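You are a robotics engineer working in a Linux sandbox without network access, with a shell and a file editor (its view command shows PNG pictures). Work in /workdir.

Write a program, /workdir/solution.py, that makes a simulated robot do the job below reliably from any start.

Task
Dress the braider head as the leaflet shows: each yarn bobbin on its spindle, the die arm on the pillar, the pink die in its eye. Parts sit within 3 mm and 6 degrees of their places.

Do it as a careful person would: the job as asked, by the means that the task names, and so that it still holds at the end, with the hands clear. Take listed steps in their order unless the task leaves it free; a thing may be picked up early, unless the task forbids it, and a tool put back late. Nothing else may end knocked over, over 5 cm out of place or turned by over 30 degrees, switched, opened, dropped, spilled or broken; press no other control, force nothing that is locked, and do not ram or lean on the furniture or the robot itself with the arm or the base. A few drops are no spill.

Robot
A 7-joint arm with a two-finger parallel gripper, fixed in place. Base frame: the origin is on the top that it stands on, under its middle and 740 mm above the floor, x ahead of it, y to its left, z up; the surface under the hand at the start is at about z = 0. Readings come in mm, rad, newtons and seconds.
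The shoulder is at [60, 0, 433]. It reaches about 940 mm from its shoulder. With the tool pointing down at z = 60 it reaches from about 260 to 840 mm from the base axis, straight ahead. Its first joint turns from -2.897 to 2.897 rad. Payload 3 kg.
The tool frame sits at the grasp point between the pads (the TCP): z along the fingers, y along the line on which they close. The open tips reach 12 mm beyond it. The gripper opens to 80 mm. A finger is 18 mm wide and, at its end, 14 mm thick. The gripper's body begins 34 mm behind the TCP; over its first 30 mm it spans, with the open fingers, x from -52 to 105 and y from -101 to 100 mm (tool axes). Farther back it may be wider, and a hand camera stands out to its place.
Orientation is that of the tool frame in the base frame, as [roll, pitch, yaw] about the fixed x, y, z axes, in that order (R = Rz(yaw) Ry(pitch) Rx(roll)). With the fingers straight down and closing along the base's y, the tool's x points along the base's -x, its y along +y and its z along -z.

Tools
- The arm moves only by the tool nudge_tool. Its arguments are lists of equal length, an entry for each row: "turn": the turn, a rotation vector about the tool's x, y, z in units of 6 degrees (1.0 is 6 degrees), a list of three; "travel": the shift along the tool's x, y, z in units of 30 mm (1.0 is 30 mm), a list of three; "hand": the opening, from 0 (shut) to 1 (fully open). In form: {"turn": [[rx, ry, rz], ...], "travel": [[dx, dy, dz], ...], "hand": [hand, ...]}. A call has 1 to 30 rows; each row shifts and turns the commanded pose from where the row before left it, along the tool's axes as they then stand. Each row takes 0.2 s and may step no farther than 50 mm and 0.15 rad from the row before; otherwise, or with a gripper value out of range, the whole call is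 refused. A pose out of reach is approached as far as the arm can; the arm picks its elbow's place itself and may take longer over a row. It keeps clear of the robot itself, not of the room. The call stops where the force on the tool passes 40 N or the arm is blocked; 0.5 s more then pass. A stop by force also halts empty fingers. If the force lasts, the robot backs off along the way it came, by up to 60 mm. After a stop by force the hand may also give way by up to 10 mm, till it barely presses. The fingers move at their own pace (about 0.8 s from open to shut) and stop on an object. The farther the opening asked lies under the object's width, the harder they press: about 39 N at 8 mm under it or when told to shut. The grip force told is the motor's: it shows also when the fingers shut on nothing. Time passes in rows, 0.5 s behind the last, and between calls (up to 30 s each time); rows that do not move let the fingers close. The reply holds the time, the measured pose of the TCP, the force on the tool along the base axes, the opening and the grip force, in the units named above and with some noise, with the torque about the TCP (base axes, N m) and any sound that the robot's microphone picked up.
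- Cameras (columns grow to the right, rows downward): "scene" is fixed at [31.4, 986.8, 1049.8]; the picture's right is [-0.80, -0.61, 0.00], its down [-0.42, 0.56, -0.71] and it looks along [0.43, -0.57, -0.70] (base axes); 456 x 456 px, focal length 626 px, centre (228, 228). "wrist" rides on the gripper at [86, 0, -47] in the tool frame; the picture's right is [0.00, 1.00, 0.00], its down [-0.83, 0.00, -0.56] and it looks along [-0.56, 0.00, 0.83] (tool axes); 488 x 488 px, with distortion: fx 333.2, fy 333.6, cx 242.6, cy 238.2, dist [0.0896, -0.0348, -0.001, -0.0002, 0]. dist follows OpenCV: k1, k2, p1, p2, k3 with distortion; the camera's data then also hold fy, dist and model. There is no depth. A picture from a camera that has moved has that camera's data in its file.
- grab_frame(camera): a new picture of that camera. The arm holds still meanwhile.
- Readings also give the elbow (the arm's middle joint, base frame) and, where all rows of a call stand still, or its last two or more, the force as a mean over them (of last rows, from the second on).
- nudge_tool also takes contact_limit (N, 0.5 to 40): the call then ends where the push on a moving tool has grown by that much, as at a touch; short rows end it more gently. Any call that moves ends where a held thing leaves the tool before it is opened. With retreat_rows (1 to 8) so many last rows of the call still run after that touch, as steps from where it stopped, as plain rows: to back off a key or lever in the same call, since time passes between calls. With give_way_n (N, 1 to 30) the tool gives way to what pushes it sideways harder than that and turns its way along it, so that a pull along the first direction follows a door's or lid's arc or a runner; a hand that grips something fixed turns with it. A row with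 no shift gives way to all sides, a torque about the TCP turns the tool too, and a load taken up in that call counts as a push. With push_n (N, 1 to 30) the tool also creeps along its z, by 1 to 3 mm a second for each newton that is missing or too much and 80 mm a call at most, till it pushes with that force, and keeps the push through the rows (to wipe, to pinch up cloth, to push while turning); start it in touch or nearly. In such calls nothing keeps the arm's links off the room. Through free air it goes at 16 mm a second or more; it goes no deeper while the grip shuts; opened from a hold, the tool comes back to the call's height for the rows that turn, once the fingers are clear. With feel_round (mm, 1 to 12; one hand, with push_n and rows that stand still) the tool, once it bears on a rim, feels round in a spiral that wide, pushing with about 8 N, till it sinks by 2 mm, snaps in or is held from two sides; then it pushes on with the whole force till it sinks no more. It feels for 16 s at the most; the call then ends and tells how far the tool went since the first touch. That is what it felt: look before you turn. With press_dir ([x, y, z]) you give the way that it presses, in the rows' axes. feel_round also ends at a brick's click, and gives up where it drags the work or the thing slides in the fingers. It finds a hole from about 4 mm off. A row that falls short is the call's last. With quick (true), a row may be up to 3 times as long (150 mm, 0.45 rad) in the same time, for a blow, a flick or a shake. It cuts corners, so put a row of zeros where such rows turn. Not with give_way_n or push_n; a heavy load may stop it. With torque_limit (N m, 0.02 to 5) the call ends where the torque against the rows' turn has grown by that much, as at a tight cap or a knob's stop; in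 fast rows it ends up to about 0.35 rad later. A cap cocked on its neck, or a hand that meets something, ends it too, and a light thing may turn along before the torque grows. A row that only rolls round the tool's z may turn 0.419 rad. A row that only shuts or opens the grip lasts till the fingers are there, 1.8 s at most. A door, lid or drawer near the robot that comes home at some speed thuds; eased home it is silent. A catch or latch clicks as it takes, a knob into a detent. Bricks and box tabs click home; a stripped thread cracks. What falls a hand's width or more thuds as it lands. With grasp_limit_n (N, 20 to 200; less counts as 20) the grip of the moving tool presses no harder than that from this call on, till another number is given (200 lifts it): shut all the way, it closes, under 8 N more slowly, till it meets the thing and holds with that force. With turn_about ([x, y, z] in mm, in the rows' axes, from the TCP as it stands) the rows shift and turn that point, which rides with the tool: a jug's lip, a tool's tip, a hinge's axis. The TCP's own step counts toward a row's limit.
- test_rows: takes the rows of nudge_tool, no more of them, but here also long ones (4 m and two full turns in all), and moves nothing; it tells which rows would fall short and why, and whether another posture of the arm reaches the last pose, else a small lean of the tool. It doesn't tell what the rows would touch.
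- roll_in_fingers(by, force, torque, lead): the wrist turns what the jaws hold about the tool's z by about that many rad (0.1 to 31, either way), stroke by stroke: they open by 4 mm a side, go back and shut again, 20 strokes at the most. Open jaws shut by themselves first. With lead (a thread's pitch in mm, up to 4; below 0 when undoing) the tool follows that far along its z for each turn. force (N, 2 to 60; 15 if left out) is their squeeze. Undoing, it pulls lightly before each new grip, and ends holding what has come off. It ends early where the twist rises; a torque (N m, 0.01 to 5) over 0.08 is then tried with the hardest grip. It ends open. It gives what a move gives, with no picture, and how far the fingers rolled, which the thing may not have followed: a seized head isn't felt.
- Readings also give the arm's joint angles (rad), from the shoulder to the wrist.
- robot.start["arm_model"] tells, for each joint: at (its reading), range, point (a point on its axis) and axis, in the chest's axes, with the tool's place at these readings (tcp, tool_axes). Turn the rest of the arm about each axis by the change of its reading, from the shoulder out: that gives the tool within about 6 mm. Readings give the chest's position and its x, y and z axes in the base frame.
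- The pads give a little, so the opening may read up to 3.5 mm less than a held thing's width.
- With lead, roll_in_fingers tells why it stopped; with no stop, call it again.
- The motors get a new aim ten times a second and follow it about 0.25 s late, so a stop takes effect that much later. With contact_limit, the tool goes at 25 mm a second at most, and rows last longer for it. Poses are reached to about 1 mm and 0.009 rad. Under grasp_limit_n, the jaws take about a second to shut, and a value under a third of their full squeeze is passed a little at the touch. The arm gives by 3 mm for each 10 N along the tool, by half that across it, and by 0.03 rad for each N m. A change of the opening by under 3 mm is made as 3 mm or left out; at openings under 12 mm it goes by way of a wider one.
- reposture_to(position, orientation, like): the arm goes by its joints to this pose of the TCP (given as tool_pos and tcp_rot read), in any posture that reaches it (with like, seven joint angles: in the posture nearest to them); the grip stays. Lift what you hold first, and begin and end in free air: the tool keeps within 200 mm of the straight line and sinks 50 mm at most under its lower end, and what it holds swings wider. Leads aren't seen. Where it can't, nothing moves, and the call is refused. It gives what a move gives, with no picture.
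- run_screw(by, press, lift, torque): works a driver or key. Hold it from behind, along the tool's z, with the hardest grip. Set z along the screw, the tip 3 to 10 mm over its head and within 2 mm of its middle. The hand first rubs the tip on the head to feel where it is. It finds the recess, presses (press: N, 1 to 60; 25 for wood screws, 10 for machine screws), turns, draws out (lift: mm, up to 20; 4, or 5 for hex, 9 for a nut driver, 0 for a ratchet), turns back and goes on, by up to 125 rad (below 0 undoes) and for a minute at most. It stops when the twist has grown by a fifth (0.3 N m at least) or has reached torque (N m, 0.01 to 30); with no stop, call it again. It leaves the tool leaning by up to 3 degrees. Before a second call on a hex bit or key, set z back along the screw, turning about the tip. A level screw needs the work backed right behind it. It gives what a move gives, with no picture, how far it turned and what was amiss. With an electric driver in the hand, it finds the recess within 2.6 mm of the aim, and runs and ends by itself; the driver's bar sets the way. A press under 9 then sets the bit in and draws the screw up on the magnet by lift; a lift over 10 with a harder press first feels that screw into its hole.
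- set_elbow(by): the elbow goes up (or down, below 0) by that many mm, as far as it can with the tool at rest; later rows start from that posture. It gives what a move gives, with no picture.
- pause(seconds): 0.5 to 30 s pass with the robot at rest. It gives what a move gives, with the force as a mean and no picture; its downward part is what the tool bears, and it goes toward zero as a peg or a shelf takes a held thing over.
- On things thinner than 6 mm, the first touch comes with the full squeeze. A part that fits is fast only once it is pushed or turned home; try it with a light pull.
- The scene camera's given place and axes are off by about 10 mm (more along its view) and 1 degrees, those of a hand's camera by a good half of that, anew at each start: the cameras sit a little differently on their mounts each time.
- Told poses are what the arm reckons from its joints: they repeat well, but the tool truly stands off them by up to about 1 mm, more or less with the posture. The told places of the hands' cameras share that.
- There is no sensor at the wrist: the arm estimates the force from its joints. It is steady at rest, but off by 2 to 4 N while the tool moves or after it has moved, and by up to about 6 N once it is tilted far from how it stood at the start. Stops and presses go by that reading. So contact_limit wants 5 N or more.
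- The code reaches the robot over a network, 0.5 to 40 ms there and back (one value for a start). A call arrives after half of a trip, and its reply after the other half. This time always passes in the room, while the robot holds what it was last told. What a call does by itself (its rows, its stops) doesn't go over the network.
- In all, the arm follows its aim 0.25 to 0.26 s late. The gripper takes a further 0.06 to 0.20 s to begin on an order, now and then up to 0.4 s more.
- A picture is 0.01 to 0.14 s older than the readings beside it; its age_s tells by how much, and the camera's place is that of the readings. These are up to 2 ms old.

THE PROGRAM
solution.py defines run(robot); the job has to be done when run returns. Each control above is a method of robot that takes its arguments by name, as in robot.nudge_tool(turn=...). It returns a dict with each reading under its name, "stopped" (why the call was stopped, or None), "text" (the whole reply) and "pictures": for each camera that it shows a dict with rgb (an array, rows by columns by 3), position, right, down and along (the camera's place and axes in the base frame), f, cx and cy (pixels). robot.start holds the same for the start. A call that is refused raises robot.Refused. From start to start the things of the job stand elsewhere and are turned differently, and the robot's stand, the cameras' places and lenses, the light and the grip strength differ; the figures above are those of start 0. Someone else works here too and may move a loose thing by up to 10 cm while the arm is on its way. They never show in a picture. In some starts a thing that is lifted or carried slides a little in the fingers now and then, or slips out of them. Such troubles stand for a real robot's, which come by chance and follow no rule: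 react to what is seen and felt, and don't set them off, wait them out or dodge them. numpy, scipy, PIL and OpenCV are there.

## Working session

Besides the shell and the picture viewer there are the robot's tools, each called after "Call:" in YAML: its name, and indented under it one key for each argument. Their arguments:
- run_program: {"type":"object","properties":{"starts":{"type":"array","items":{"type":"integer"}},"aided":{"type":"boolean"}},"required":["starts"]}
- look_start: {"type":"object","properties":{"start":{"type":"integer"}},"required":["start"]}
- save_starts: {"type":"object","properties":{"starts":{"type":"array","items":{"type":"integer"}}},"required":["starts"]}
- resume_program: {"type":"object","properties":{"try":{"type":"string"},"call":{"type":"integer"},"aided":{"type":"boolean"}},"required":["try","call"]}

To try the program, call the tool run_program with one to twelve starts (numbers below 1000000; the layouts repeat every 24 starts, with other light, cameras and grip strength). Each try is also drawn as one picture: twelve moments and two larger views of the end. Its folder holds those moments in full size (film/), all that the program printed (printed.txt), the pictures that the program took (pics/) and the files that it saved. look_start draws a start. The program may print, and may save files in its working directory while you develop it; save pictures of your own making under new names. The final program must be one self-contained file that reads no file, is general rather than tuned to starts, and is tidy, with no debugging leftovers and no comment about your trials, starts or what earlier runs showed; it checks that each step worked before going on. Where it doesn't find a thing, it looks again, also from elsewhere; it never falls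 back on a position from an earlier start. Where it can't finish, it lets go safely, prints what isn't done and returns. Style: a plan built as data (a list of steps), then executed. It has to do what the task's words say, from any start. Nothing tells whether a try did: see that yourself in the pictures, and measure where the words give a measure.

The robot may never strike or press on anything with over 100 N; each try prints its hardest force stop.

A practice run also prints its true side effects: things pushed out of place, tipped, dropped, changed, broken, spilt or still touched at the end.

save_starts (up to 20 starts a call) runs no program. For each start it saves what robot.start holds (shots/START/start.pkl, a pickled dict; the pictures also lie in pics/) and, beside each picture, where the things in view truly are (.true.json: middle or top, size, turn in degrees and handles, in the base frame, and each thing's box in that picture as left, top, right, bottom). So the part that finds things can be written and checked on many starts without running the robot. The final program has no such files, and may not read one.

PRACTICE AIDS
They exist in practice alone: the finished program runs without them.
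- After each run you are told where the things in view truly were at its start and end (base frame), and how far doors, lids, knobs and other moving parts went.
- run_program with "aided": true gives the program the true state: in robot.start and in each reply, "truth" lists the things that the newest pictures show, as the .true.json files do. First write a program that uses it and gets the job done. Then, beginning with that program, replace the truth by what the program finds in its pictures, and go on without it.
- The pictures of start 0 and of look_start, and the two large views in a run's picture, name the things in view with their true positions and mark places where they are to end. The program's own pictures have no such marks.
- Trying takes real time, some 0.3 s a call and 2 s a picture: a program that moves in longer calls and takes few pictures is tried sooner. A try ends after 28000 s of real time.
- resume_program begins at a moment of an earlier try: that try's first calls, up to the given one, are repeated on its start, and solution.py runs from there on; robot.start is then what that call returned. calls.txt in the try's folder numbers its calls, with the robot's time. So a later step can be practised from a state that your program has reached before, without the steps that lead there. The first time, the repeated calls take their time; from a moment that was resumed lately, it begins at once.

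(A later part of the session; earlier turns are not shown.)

```bash
cd /workdir; cat src/30_vision*
```

```text
# ---------------------------------------------------------------- pictures

class View:
    """One picture, with the poses of the camera and (for the wrist camera) of the tool."""

    def __init__(self, picture, camera, tool=None, opening=80.0, grey=(128, 128, 128)):
        self.raw = np.asarray(picture["rgb"], np.float32)
        self.focal = np.array([picture["f"], picture.get("fy", picture["f"])])
        self.centre = np.array([picture["cx"], picture["cy"]])
        self.lens = picture.get("dist", np.zeros(5))
        self.camera, self.tool = camera, tool
        self.fingers = [] if tool is None else moved(fingers(opening), tool)
        self.rgb = self.raw / np.float32(grey)

    @property
    def eye(self):
        return self.camera[:3, 3]

    def project(self, points, camera=None):
        """Pixels of points; those behind the camera or far aside land outside the picture."""
        local = mapped(inv(self.camera if camera is None else camera), points)
        x, y = np.moveaxis(np.clip(local[..., :2] / np.maximum(local[..., 2:], 1e-3), -0.95, 0.95), -1, 0)
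        k1, k2, p1, p2, k3 = self.lens
        r2 = x * x + y * y
        gain = 1 + r2 * (k1 + r2 * (k2 + r2 * k3))
        bent = np.stack([x * gain + 2 * p1 * x * y + p2 * (r2 + 2 * x * x),
                         y * gain + 2 * p2 * x * y + p1 * (r2 + 2 * y * y)], -1)
        return bent * self.focal + self.centre

    def tinted(self, tint):
        return self.rgb @ np.float32(tint)

    def sample(self, image, points):
        """The image's values at a 2-D array of points; NaN outside it."""
        return read_pixels(image, self.project(points))

    def shows(self, points, solids=(), border=4):
        """Which points lie in the picture, hidden by neither the fingers nor the solids."""
        pixels = self.project(points)
        shown = ((pixels > border) & (pixels < np.array(self.raw.shape[1::-1]) - 1 - border)).all(1)
        for finger in self.fingers:
            shown &= ~finger.hides(self.eye, points, 1.0)
        for solid in solids:
            shown &= ~solid.hides(self.eye, points, -0.2)
        return shown


def camera_pose(picture):
    axes = np.column_stack([picture["right"], picture["down"], picture["along"]])
    return frame(picture["position"], Rotation.from_matrix(axes).as_rotvec())


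def read_pixels(image, pixels):
    pixels = pixels.astype(np.float32)
    return cv2.remap(image, pixels[..., 0], pixels[..., 1], cv2.INTER_LINEAR, borderValue=(np.nan,) * 3)


def level_grid(middle, reach, cell, height):
    """A square of points at one height, indexed by [x, y]."""
    steps = np.arange(-reach, reach + cell / 2, cell)
    x, y = np.meshgrid(middle[0] + steps, middle[1] + steps, indexing="ij")
    return np.stack([x, y, np.full_like(x, height)], -1)


Trace = namedtuple("Trace", "pixels normals strength")


def trace(view, image, points, tangents, outward, reach, pattern="fall"):
    """Search up to reach pixels across model edges for a fall, any step or a dark line in the image."""
    pixels = view.project(points)
    normals = unit((view.project(points + 0.3 * tangents) - pixels)[:, ::-1] * [1, -1])
    normals *= np.sign(((view.project(points + 0.3 * outward) - pixels) * normals).sum(1))[:, None]
    offsets = np.arange(-reach - 7, reach + 7.1, 0.5)
    profiles = read_pixels(image, pixels[:, None] + offsets[:, None] * normals[:, None])
    if pattern == "line":
        response = 16 * ndimage.gaussian_filter1d(profiles, 4, order=2, truncate=3.5)
    else:
        response = -4 * ndimage.gaussian_filter1d(profiles, 1.6, order=1)
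    response = np.nan_to_num(abs(response) if pattern == "step" else response)[:, 14:-14]
    peak = response.argmax(1)
    inner = np.clip(peak, 1, response.shape[1] - 2)
    before, at, after = (response[np.arange(len(peak)), inner + side] for side in (-1, 0, 1))
    offset = 0.5 * (inner + np.clip((before - after) / np.minimum(2 * (before - 2 * at + after), -1e-9), -1, 1))
    return Trace(pixels + (offset - reach)[:, None] * normals, normals, np.where(peak == inner, at, 0))


def adjust(misses, values, spread, tolerance):
    """Robust least squares on misses(values) in pixels; spread tells how far from zero each value may be."""
    for _ in range(3):
        miss = misses(values)
        slopes = np.column_stack([(misses(values + step) - miss) * 100 for step in np.diag(spread / 100)])
        weighted = slopes.T / (1 + (miss / tolerance) ** 2) / (1 + tolerance) ** 2
        values = values - spread * np.linalg.solve(weighted @ slopes + np.eye(len(values)),
                                                   weighted @ miss + values / spread)
    return values


# ---------------------------------------------------------------- finding the head

def spot_head(view, middle, reach):
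    """The best match for a ring of eight dark carriers on a pale plate: its pose and a score."""
    cell = 2.5
    grid = level_grid(middle, reach + RING, cell, CARRIER_TOP)
    shade = view.sample(np.log(view.raw.mean(2) + 8), grid)
    shade = cv2.GaussianBlur(shade, (0, 0), 6.5 / cell)

    def beside(radius, angle):
        return np.roll(shade, -np.round(radius * radial(angle)[:2] / cell).astype(int), (0, 1))

    plate = np.median([beside(36, angle) for angle in SPINDLE_ANGLES], 0)
    yaws = np.radians(np.arange(0, 45, 3.0))
    scores = np.array([
        sum(np.nan_to_num(np.clip(np.minimum(plate, beside(RING, angle + np.pi / 8) + 0.2)
                                  - beside(RING, angle), -0.3, 0.9)) for angle in yaw + SPINDLE_ANGLES)
        for yaw in yaws]) + 3 * np.nan_to_num(np.clip(plate - shade, -0.3, 0.9))
    best, i, j = np.unravel_index(scores.argmax(), scores.shape)
    return frame(grid[i, j] * [1, 1, 0], yaws[best] * UP), scores.max()


def track_marks():
    """Points, tangents and normals on the open stretches of the plate's two wavy tracks."""
    angles = (np.arange(8)[:, None] * np.pi / 4 + np.radians(np.linspace(-9, 9, 7))).ravel()
    points, ahead = (np.vstack([(RING + side * 22 * np.cos(4 * at))[:, None] * radial(at) for side in (1, -1)])
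                     for at in (angles, angles + 1e-3))
    tangents = unit(ahead - points)
    return points + PLATE_TOP * UP, tangents, np.cross(tangents, UP)


def carrier_marks(eye):
    """Points, tangents and inward normals on the far rims of the carriers."""
    out = np.tile(radial(np.arange(24) * np.pi / 12), (8, 1))
    points = np.repeat(SPINDLES, 24, 0) + 19 * out + CARRIER_TOP * UP
    far = (unit(points - eye) * out).sum(1) > 0.02
    return points[far], np.cross(out, UP)[far], -out[far]


def fit_head(views, head, mount, head_spread, mount_spread, reaches, others=()):
    """Fit the head's pose and the camera's mount to wrist views; also gives the share of marks that agree."""
    spread = np.r_[head_spread, mount_spread]
    values = np.zeros(len(spread))

    def poses(values):
        return head @ frame(values[:3], values[3] * UP), mount @ frame(values[4:7], values[7:])

    def misses(values):
        pose, camera = poses(values)
        return np.concatenate([((view.project(mapped(pose, marks), view.tool @ camera) - pixels) * normals).sum(1)
                               for view, marks, pixels, normals in found])

    for reach in reaches:
        pose, camera = poses(values)
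        found, sought = [], 0
        for view in views:
            view.camera = view.tool @ camera
            for (marks, tangents, normals), pattern, least in (
                    (track_marks(), "line", 0.03), (carrier_marks(mapped(inv(pose), view.eye)), "fall", 0.08)):
                shown = view.shows(mapped(pose, marks), moved(HEAD[8:], pose) + list(others))
                if shown.any():
                    hit = trace(view, view.rgb.mean(2), mapped(pose, marks[shown]), tangents[shown] @ pose[:3, :3].T,
                                normals[shown] @ pose[:3, :3].T, reach, pattern)
                    good = hit.strength > least
                    found.append((view, marks[shown][good], hit.pixels[good], hit.normals[good]))
                    sought += shown.sum()
        if sum(len(entry[1]) for entry in found) < 20:
            return head, mount, 0.0
        values = adjust(misses, values, spread, max(0.4, reach / 5))
    return (*poses(values), (abs(misses(values)) < 1).sum() / sought)


def plate_colour(views, head):
    ring = mapped(head, 35 * radial(spaced(0, 2 * np.pi, 0.1)) + PLATE_TOP * UP)
    return np.nanmedian(np.concatenate([view.sample(view.raw, ring[None])[0] for view in views]), 0)


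def face_pillar(views, head):
    """Turn the head's frame by eighths till its x axis runs over the pillar's green foot."""
    foot = np.array(list(product(range(134, 171, 4), (-30, -26, -22, 22, 26, 30), [10])))
    turned = [head @ frame(turn=eighth * np.pi / 4 * UP) for eighth in range(8)]
    points = np.array([mapped(pose, foot) for pose in turned])
    colours = [view.sample(view.rgb, points) for view in views]
    green = np.mean([(rgb[..., 1] > 1.2 * rgb[..., 0]) & (rgb[..., 2] > rgb[..., 0]) for rgb in colours], (0, 2))
    return turned[green.argmax()], green.max() - np.sort(green)[-2]


# ---------------------------------------------------------------- finding the leaflet

def spot_leaflet(views, head):
    """The pose at which the sheet shows four by two drawings, each framed by bare paper; and a score."""
    panels = np.array(list(product((-151, -49, 51, 149), (54, 184), [0])), float)
    drawn = np.array(list(product((-14, 0, 14), (-14, 0, 14), [0])))
    bare = np.array([(-46, -36, 0), (46, -36, 0), (-47, 38, 0), (47, 38, 0), (10, 80, 0), (10, -52, 0)])
    marks = mapped(SHEET, panels[:, None] + np.vstack([drawn, bare]))
    shades = [np.log(cv2.GaussianBlur(view.raw.mean(2), (0, 0), 2.5) + 8) for view in views]

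    def best_of(xs, ys, yaws):
        places = mapped(head, np.array(list(product(xs, ys, [0]))))
        scores = np.zeros((len(yaws), len(places)))
        for row, yaw in enumerate(yaws):
            points = places[:, None] + mapped(frame(turn=(bearing(head[:3, 0]) + yaw) * UP), marks.reshape(-1, 3))
            for view, shade in zip(views, shades):
                seen = view.sample(shade, points).reshape(len(places), *marks.shape[:2])
                paper = np.sort(seen[..., len(drawn):], -1)[..., :3].mean(-1)
                scores[row] += np.nan_to_num(np.clip(paper - seen[..., :len(drawn)].mean(-1), -0.3, 0.45)).sum(1)
        row, column = np.unravel_index(scores.argmax(), scores.shape)
        return (*mapped(inv(head), places[column])[:2], yaws[row], scores.max() / len(views))

    x, y, yaw, _ = best_of(range(60, 400, 10), range(60, 440, 10), np.radians(np.arange(-130, -49, 4)))
    x, y, yaw, score = best_of(x + np.arange(-15, 16, 3), y + np.arange(-15, 16, 3),
                               yaw + np.radians(np.arange(-5, 6)))
    return head @ frame((x, y, 0), yaw * UP), score


# ---------------------------------------------------------------- finding the parts

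def part_marks(kind, pose, view, others):
    """The edges of a part that a view should show: points, tangents and the way toward the darker side."""
    solids = moved(kind.solids, pose)
    gap = np.clip(norm(view.eye - pose[:3, 3]) / 70, 2, 4)
    found = [solid.edges(view.eye, gap) for solid in solids]
    for hole in moved(kind.holes, pose):
        points, first, second = hole.rims(gap)
        along = [normal @ hole.pose[:3, 2] for normal in (first, second)]
        end = (along[0] + along[1])[:, None] * hole.pose[:3, 2]
        mouth = (unit(view.eye - points) * end).sum(1) > 0.45
        found.append((points[mouth], np.cross(first, second)[mouth], (end - first - second)[mouth]))
    points, tangents, outward = map(np.vstack, zip(*found))
    shown = view.shows(points, solids + list(others))
    return points[shown], tangents[shown], outward[shown]


def fit_part(kind, pose, views, others, spread, reaches=(10, 5, 3, 2), pivot=None, pattern="fall"):
    """Fit a part's pose to its edges; also gives the share of them that agree.

    The spread is that of its shift along, and its turn about, the axes of the pivot.
    """
    pivot = frame(Part(kind, pose).middle) if pivot is None else pivot
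    spread, values = np.array(spread, float), np.zeros(6)
    images = [view.tinted(kind.tint) for view in views]

    def posed(values):
        return pivot @ frame(values[:3], values[3:]) @ inv(pivot) @ pose

    def misses(values):
        now = posed(values)
        return np.concatenate([((view.project(mapped(now, marks)) - pixels) * normals).sum(1)
                               for view, marks, pixels, normals in found])

    for reach in reaches:
        now = posed(values)
        found, sought = [], 0
        for view, image in zip(views, images):
            points, tangents, outward = part_marks(kind, now, view, others)
            if len(points):
                hit = trace(view, image, points, tangents, outward, reach, pattern)
                good = hit.strength > 0.045
                found.append((view, mapped(inv(now), points[good]), hit.pixels[good], hit.normals[good]))
                sought += len(points)
        if sum(len(entry[1]) for entry in found) < 10:
            return pose, 0.0
        values = adjust(misses, values, spread, max(0.5, reach / 4))
    slack = max(1.3, 200 / norm(views[-1].eye - pivot[:3, 3]))
    return posed(values), (abs(misses(values)) < slack).sum() / sought


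def colour_masks(rgb):
    """Where an image has the colour of each kind of part."""
    r, g, b = np.moveaxis(np.nan_to_num(rgb) + 0.02, -1, 0)
    hue = (b - g) / np.maximum(r - g, 0.01)
    return {"red bobbin": (r > 1.7 * g) & (abs(hue) < 0.16),
            "blue bobbin": (b > 1.35 * g) & (b > 1.5 * r),
            "white bobbin": (g > 1.05) & (r < 1.18 * g) & (abs(b / g - 1) < 0.18),
            "die arm": (r > 1.25 * g) & (g > 1.3 * b),
            "die": (r > 1.25 * g) & (hue > 0.12) & (hue < 0.6) & (r > 0.45)}


def local_mean(image, window):
    return cv2.filter2D(image.astype(np.float32), -1, np.float32(window / window.sum()))


def peaks(score, least, apart):
    """Indices of the local maxima above least, best first."""
    score, found = score.copy(), []
    while score.max() > least and len(found) < 8:
        i, j = np.unravel_index(score.argmax(), score.shape)
        found.append((i, j))
        score[max(i - apart, 0):i + apart, max(j - apart, 0):j + apart] = 0
    return found


def blobs(mask, grid, least, most):
    """The points of each patch of the mask whose area lies between least and most."""
    labels, _ = ndimage.label(ndimage.binary_closing(mask, iterations=2))
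    areas = np.bincount(labels.ravel())[1:] * (grid[1, 0, 0] - grid[0, 0, 0]) ** 2
    return [grid[labels == label + 1] for label in np.flatnonzero((areas > least) & (areas < most))]


def resting(kind, turn, middle, yaw):
    """The pose of a part on the bench: turned from upright, then by yaw, and centred on middle."""
    pose = frame(turn=yaw * UP) @ frame(turn=turn)
    points = np.vstack([solid.rims(4)[0] for solid in moved(kind.solids, pose)])
    flat = mapped(frame(turn=-yaw * UP), points)
    centre = mapped(frame(turn=yaw * UP), (flat.min(0) + flat.max(0)) / 2)
    return shifted(pose, (middle[0] - centre[0], middle[1] - centre[1], -points[:, 2].min()))


UPRIGHT, LYING, INVERTED = (0, 0, 0), (0, np.pi / 2, 0), (np.pi, 0, 0)


def spot_parts(view, middle, reach=330):
    """What may be parts, round middle: for each, its kind and the poses that it may have."""
    cell = 1.5
    x, y = np.mgrid[-24:25, -24:25] * cell
    distance = np.hypot(x, y)
    guesses = []

    grid = level_grid(middle, reach, cell, 70)
    rgb = view.sample(view.rgb, grid)
    shade, masks = np.nan_to_num(rgb.sum(2)), colour_masks(rgb)
    flange = (distance > 8) & (distance < 15)
    bore = 1 - local_mean(shade, distance < 3.5) / (local_mean(shade, flange) + 0.05)
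    for name in BOBBIN_TINTS:
        for at in peaks(bore * (local_mean(masks[name], flange) > 0.8), 0.25, 16):
            guesses.append((KINDS[name], [frame(grid[at] * [1, 1, 0])]))

    grid = level_grid(middle, reach, cell, 18)
    masks = colour_masks(view.sample(view.rgb, grid))
    for points in blobs(masks["die arm"], grid, 1500, 7000):
        yaw = bearing(np.linalg.eigh(np.cov(points[:, :2].T))[1][:, 1])
        flat = mapped(frame(turn=-yaw * UP), points)
        centre = mapped(frame(turn=yaw * UP), (flat.min(0) + flat.max(0)) / 2)
        turns = [UPRIGHT, (np.pi / 2, 0, 0), (-np.pi / 2, 0, 0),
                 turn_of(frame(turn=(0, 0.081, 0)) @ frame(turn=INVERTED))]
        if 170 < np.ptp(flat[:, 0]) < 205:
            guesses.append((KINDS["die arm"], [resting(KINDS["die arm"], turn, centre, yaw + end)
                                               for turn in turns for end in (0, np.pi)]))
    for points in blobs(masks["die"], grid, 250, 1400):
        stances = [(UPRIGHT, 0), (INVERTED, 0)] + [(LYING, yaw) for yaw in SPINDLE_ANGLES]
        guesses.append((KINDS["die"], [resting(KINDS["die"], turn, points.mean(0), yaw) for turn, yaw in stances]))

    yaws = np.arange(12) * np.pi / 12
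    bodies = [(abs(x * np.cos(yaw) + y * np.sin(yaw)) < 33) & (abs(y * np.cos(yaw) - x * np.sin(yaw)) < 14)
              for yaw in yaws]
    for name in BOBBIN_TINTS:
        filled = np.array([local_mean(masks[name], body) for body in bodies])
        for i, j in peaks(ndimage.gaussian_filter(filled.max(0), 2), 0.6, 20):
            yaw = yaws[filled[:, i, j].argmax()]
            guesses.append((KINDS[name], [resting(KINDS[name], LYING, grid[i, j], yaw)]))
    return guesses
```

```bash
cd /workdir; cat src/40_robot* src/50_planning*
```

```text
# ---------------------------------------------------------------- the robot

class Kinematics:
    """The arm's joints, for choosing poses and postures that it can take."""

    def __init__(self, start):
        model = start["arm_model"]
        chest = frame(start["chest position"], Rotation.from_matrix(np.transpose(start["chest axes"])).as_rotvec())
        self.at, self.limits = np.array(model["at"]), np.array(model["range"]).T
        self.points = mapped(chest, model["point"])
        self.axes = unit(np.array(model["axis"]) @ chest[:3, :3].T)
        self.tool = chest @ frame(model["tcp"], Rotation.from_matrix(np.transpose(model["tool_axes"])).as_rotvec())

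    def azimuth(self, poses):
        return bearing(poses[..., :3, 3] - self.points[0])

    def twist(self, poses):
        """Roughly the last joint's angle at these poses."""
        return wrapped(self.azimuth(poses) - bearing(poses[..., :3, 1]) + np.pi / 2, self.limits[:, 6].mean())

    def forward(self, angles):
        """Tool poses, and a point and the axis of each joint, for rows of joint angles."""
        chain = np.tile(np.eye(4), (len(angles), 1, 1))
        points, axes = [], []
        for point, axis, change in zip(self.points, self.axes, (angles - self.at).T):
            points.append(chain[:, :3, :3] @ point + chain[:, :3, 3])
            axes.append(chain[:, :3, :3] @ axis)
            link = np.tile(np.eye(4), (len(angles), 1, 1))
            link[:, :3, :3] = Rotation.from_rotvec(change[:, None] * axis).as_matrix()
            link[:, :3, 3] = point - link[:, :3, :3] @ point
            chain = chain @ link
        return chain @ self.tool, np.stack(points, 1), np.stack(axes, 1)

    def solve(self, poses):
        """Joint angles with the elbow straight up, the joints' places, and a strain (infinite out of reach)."""
        poses = np.array(poses)
        angles = np.tile([0, 0.4, 0, 1.8, 0, 1.0, 0], (len(poses), 1))
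        angles[:, 0], angles[:, 6] = self.azimuth(poses), self.twist(poses)
        free = [0, 1, 3, 4, 5, 6]
        for _ in range(30):
            tools, points, axes = self.forward(angles)
            turn = Rotation.from_matrix(poses[:, :3, :3] @ tools[:, :3, :3].transpose(0, 2, 1)).as_rotvec()
            miss = np.hstack([(poses - tools)[:, :3, 3] / 300, turn])
            slopes = np.concatenate([np.cross(axes, tools[:, None, :3, 3] - points) / 300, axes], 2)[:, free]
            step = np.linalg.solve(slopes @ slopes.transpose(0, 2, 1) + 2e-3 * np.eye(6), slopes @ miss[..., None])
            angles[:, free] += step[..., 0] / np.maximum(1, abs(step).max(1) / 0.4)
            angles = np.clip(angles, self.limits[0] + 0.06, self.limits[1] - 0.06)
        to_limit = np.minimum(angles - self.limits[0], self.limits[1] - angles)
        strain = (4 * np.maximum(0.45 - to_limit, 0).sum(1) + np.maximum(abs(angles[:, 4]) - 0.6, 0)
                  + 3 * np.maximum(0.7 - angles[:, 3], 0) + 3 * np.maximum(-0.6 - angles[:, 1], 0))
        return angles, points, np.where(norm(miss, axis=1) < 3e-3, strain, np.inf)


class Arm:
    """Moves the tool through poses in the base frame, and keeps track of what it was told."""

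    def __init__(self, robot):
        self.robot, self.reading = robot, robot.start
        self.aim, self.readings_since_reset = self.pose, 1
        self.jaws = 1.0

    @property
    def pose(self):
        return frame(self.reading["tool_pos"], Rotation.from_euler("xyz", self.reading["tcp_rot"]).as_rotvec())

    @property
    def opening(self):
        return self.reading["opening"]

    def take(self, reading, aim):
        """Note a move's reply; true unless the move was stopped or fell short."""
        self.reading, self.aim = reading, aim
        if reading["stopped"] or "out of reach" in reading["text"]:
            self.reset()
            return False
        return True

    def reset(self):
        self.aim, self.readings_since_reset = self.pose, 1

    def settle(self):
        """Let the tool come to its aim; true if it does. The aim is averaged toward the poses that are read."""
        for _ in range(3):
            miss = inv(self.aim) @ self.pose
            if norm(miss[:3, 3]) < 2.5 and norm(turn_of(miss)) < 0.025:
                self.readings_since_reset = min(self.readings_since_reset + 1, 5)
                self.aim = between(self.aim, self.pose, 1 / self.readings_since_reset)
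                return True
            self.reading = self.robot.nudge_tool(**self.rows([self.aim] * 4))
        self.reset()
        return norm(miss[:3, 3]) < 6 and norm(turn_of(miss)) < 0.05

    def rows(self, poses):
        steps = [inv(before) @ after for before, after in zip([self.aim] + poses, poses)]
        return {"turn": [(turn_of(step) / np.radians(6)).tolist() for step in steps],
                "travel": [(step[:3, 3] / 30).tolist() for step in steps],
                "hand": [self.jaws] * len(steps)}

    def reaches(self, path):
        """Whether the arm can follow the path from its present posture."""
        picked = [path[i] for i in np.unique(np.linspace(0, len(path) - 1, 30).round().astype(int))]
        try:
            return "would fall short" not in self.robot.test_rows(**self.rows(picked))["text"]
        except self.robot.Refused:
            return False

    def follow(self, path, speed=200, **options):
        """Go through the poses, easing in and out, at up to speed mm/s; false if stopped or short."""
        path = [self.aim] + list(path)
        lengths = [max(norm((after - before)[:3, 3]), 330 * norm(turn_of(inv(before) @ after)), 1e-6)
                   for before, after in zip(path, path[1:])]
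        marks = np.r_[0, np.cumsum(lengths)]
        pace = np.minimum(np.arange(1, 2 + marks[-1] / (0.2 * speed)) / 2, 1)
        pace = np.r_[pace, 0.5]
        at = np.interp(np.cumsum(pace) / pace.sum() * marks[-1], marks, np.arange(len(path)))
        legs = np.minimum(at.astype(int), len(path) - 2)
        poses = [between(path[leg], path[leg + 1], share) for leg, share in zip(legs, at - legs)] + [path[-1]]
        for batch in np.array_split(np.arange(len(poses)), -(-len(poses) // 30)):
            batch = [poses[i] for i in batch]
            if not self.take(self.robot.nudge_tool(**self.rows(batch), **options), batch[-1]):
                return False
        return self.settle()

    def go(self, path, speed=200, **options):
        if not self.follow(path, speed, **options):
            raise Setback(self.reading["stopped"] or "the arm fell short of its aim")

    def swing(self, pose, angles):
        """Go by the joints to a pose in free air, in the posture nearest to the angles."""
        try:
            reading = self.robot.reposture_to(
                position=pose[:3, 3].tolist(), like=angles.tolist(),
                orientation=Rotation.from_matrix(pose[:3, :3]).as_euler("xyz").tolist())
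        except self.robot.Refused:
            return False
        self.readings_since_reset = 1
        return self.take(reading, pose) and self.follow([pose])

    def set_jaws(self, opening):
        self.jaws = float(np.clip(opening / 80, 0, 1))
        self.reading = self.robot.nudge_tool(**self.rows([self.aim]))
        self.reading = self.robot.nudge_tool(**self.rows([self.aim] * 2))

    def feel_in(self, radius, force):
        """Press straight down and feel round for the hole."""
        self.reading = self.robot.nudge_tool(**self.rows([self.aim] * 3), push_n=force, feel_round=radius,
                                             press_dir=(-UP @ self.aim[:3, :3]).tolist())
        self.reset()


# ---------------------------------------------------------------- planning

HAND_SKIN = np.vstack([solid.skin(7) for solid in HAND])
LIMB_SKIN = 62 * unit(np.array(list(product((-1, 0, 1), (-1, 0, 1), (-1, 0)))))
YAWS = np.arange(24) * np.pi / 12
TILTS = np.radians([0, 10, -10, 20, -20, 30, -30, 40, -40, 47, -47])
PLAY = 11.0  # between each open finger and the part

# A grasp: the part's pose (a bobbin may be taken by either end), the tool's pose and the grip.
Grasp = namedtuple("Grasp", "stance tool grip")
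Move = namedtuple("Move", "cost grasp goal")


def hand_skin(*openings):
    return np.vstack([HAND_SKIN] + [finger.skin(5) for opening in openings for finger in fingers(opening)])


def spread_over(poses, points):
    poses = np.array(poses)
    return points @ poses[:, :3, :3].transpose(0, 2, 1) + poses[:, None, :3, 3]


class Relief:
    """How high things stand over each spot of the bench, widened by several margins."""

    CELL, CORNER, SHAPE, MARGINS = 2.0, np.array([-450.0, -1100.0]), (820, 1100), (4, 8, 12, 20)

    def __init__(self, solids):
        heights = np.zeros(self.SHAPE, np.float32)
        for points in sorted((solid.rims(8)[0] for solid in solids), key=lambda points: points[:, 2].max()):
            outline = cv2.convexHull(np.int32(16 * (points[:, 1::-1] - self.CORNER[::-1]) / self.CELL))
            cv2.fillConvexPoly(heights, outline, float(points[:, 2].max()), shift=4)
        self.levels = [cv2.dilate(heights, cv2.getStructuringElement(cv2.MORPH_ELLIPSE, (margin + 1,) * 2))
                       for margin in self.MARGINS]

    def under(self, points, level=-1):
        cells = np.rint((points[..., :2] - self.CORNER) / self.CELL).astype(int)
        return self.levels[level][np.clip(cells[..., 0], 0, self.SHAPE[0] - 1),
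                                  np.clip(cells[..., 1], 0, self.SHAPE[1] - 1)]

    def crowding(self, points):
        """For each set of points, a cost of how near they come to things; infinite if too near."""
        cleared = sum((points[..., 2] > self.under(points, level) + 1).all(-1) for level in range(len(self.levels)))
        return np.array([np.inf, 2.0, 0.8, 0.3, 0.0])[cleared]


def open_width(grip):
    return min(grip.width + 2 * PLAY, 80)


def lowest_tcp(tilt):
    """How high the TCP must be over a surface for the fingertips to clear it."""
    return 12 * np.cos(tilt) + 10 * abs(np.sin(tilt)) + 2.2


def grasps(part):
    """All ways to take a part with the jaws closing level."""
    stances, found = [part.pose], []
    if part.kind.name in BOBBIN_TINTS and part.pose[2, 2] < 0.97:
        stances.append(part.pose @ frame(70 * UP, INVERTED))
    for stance, grip in product(stances, part.kind.grips):
        if grip.closing is None and abs(stance[2, 2]) > 0.97:
            yaws = YAWS
        else:
            closing = unit(np.cross(stance[:3, 2], UP)) if grip.closing is None else stance[:3, :3] @ grip.closing
            yaws = bearing(closing) + np.array([-np.pi, np.pi]) / 2 if abs(closing[2]) < 0.15 else []
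        point = mapped(stance, grip.point)
        floor = stance[2, 3] + grip.floor if stance[2, 2] > 0.97 else 0
        found += [Grasp(stance, hand_pose((*point[:2], max(point[2], floor + lowest_tcp(tilt))), yaw, tilt), grip)
                  for yaw, tilt in product(yaws, TILTS)]
    return found


def slant(poses):
    return np.arccos(np.clip(-np.array(poses)[..., 2, 2], -1, 1))


class Planner:
    """Chooses grasps and routes that the arm can reach and that keep clear of the solids."""

    def __init__(self, kinematics, solids, head):
        self.kinematics, self.relief, self.head = kinematics, Relief(solids), head

    def costs(self, poses, skin):
        """How awkward each tool pose is; infinite where it can't be taken."""
        poses = np.array(poses)
        _, joints, costs = self.kinematics.solve(poses)
        for i in np.flatnonzero(np.isfinite(costs)):
            elbow, wrist, flange = joints[i, 3], joints[i, 5], joints[i, 6]
            limbs = np.vstack([np.linspace(wrist, (elbow + wrist) / 2, 5), np.linspace(wrist, flange, 3)])
            costs[i] += self.relief.crowding(np.vstack([mapped(poses[i], skin), *(limbs[:, None] + LIMB_SKIN)]))
        return costs

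    def moves(self, part, goals, seating):
        """Grasps with which the part can be taken and also set at one of the goals, best first."""
        found = []
        for grip in part.kind.grips:
            options = [grasp for grasp in grasps(part) if grasp.grip is grip]
            if not options or (seating and not grip.seats):
                continue
            skin, tools = hand_skin(grip.width, open_width(grip)), [grasp.tool for grasp in options]
            pick_costs = self.costs(tools, skin) + 2 * slant(tools) + (grip.floor > 0) + (not grip.seats)
            known = {}
            for i in np.flatnonzero(np.isfinite(pick_costs)):
                hold = inv(tools[i]) @ options[i].stance
                alike = tuple(np.round(hold[:3, 2 if grip.closing is None else 0:], 1).ravel() + 0.0)
                if alike not in known:
                    releases = np.array(goals) @ inv(hold)
                    known[alike] = releases, self.costs(releases, skin) + 2 * slant(releases)
                releases, place_costs = known[alike]
                twists = self.kinematics.twist(releases) - self.kinematics.twist(tools[i])
                costs = pick_costs[i] + place_costs + 0.25 * abs(twists)
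                found += [Move(costs[j], options[i], releases[j] @ hold)
                          for j in np.argsort(costs)[:2] if np.isfinite(costs[j])]
        return sorted(found, key=lambda move: move.cost)

    def parking(self, part, turn):
        """Poses for the part, turned thus from upright, on the nearest free and handy spots of the bench."""
        spots = mapped(self.head, list(product(range(-120, 121, 30), range(-390, 391, 30), [0])))
        reach = norm(spots[:, :2] - self.kinematics.points[0, :2], axis=1)
        room = 100 if part.kind.name == "die arm" else 55
        around = np.vstack([radius * radial(YAWS) for radius in np.linspace(0, room, 5)])
        free = spots[(self.relief.under(spots[:, None] + around) == 0).all(1) & (reach > 330) & (reach < 720)]
        handy = norm(free - part.middle, axis=1) + abs(norm(free, axis=1) - 550)
        return [resting(part.kind, turn, spot, yaw) for spot in free[np.argsort(handy)[:12:4]] for yaw in YAWS[::2]]

    def way_round(self, start, end):
        """Corners of a short way over the bench that keeps off the head, where a fallen part would be lost."""
        ring = mapped(self.head, 160 * radial(np.radians(np.arange(30, 331, 15))))
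        ways = [np.array([start, end])] + [
            np.vstack([start, ring[np.linspace(i, j, abs(j - i) + 1).round().astype(int)], end])
            for i, j in product(range(len(ring)), repeat=2)]

        def cost(way):
            spots = np.linspace(way[:-1], way[1:], 16)
            risk = 1 + 4 * (norm(spots[..., :2] - self.head[:2, 3], axis=-1) < 145)
            risk = risk + 6 * (self.relief.under(spots) > SPINDLE_TOP + 5)
            return risk.mean(0) @ norm(np.diff(way[:, :2], axis=0), axis=1)

        return min(ways, key=cost)

    def route(self, start, end, skin, floor=0.0, way=None):
        """Tool poses from start to end: up, across no higher than things (and the floor) ask, and down."""
        way = np.array([start[:3, 3], end[:3, 3]]) if way is None else way
        marks = np.r_[0, np.cumsum(norm(np.diff(way[:, :2], axis=0), axis=1) + 1e-6)]
        twists = self.kinematics.twist(np.array([start, end]))
        shares = np.linspace(0, 1, 4 + int(marks[-1] / 12 + abs(twists[1] - twists[0]) / 0.1))
        spots = np.column_stack([np.interp(shares * marks[-1], marks, way[:, axis]) for axis in (0, 1)])
        yaws = np.unwrap(bearing(spots - self.kinematics.points[0, :2])) - np.interp(shares, (0, 1), twists)
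        leans = [frame(turn=-yaw_of(pose) * UP) @ frame(turn=turn_of(pose)) for pose in (start, end)]
        poses = [frame((*spot, 0), yaw * UP) @ between(*leans, share) for spot, yaw, share in zip(spots, yaws, shares)]
        points = spread_over(poses, skin)
        needed = (np.maximum(self.relief.under(points), floor) + 12 - points[..., 2]).max(1)
        needed = ndimage.maximum_filter1d(needed, 3)
        heights = np.minimum(np.maximum.accumulate(needed), np.maximum.accumulate(needed[::-1])[::-1])
        heights = np.maximum(heights, np.linspace(start[2, 3], min(start[2, 3], end[2, 3]), len(poses)))
        return [shifted(pose, height * UP) for pose, height in zip(poses, heights)] + [end]
```

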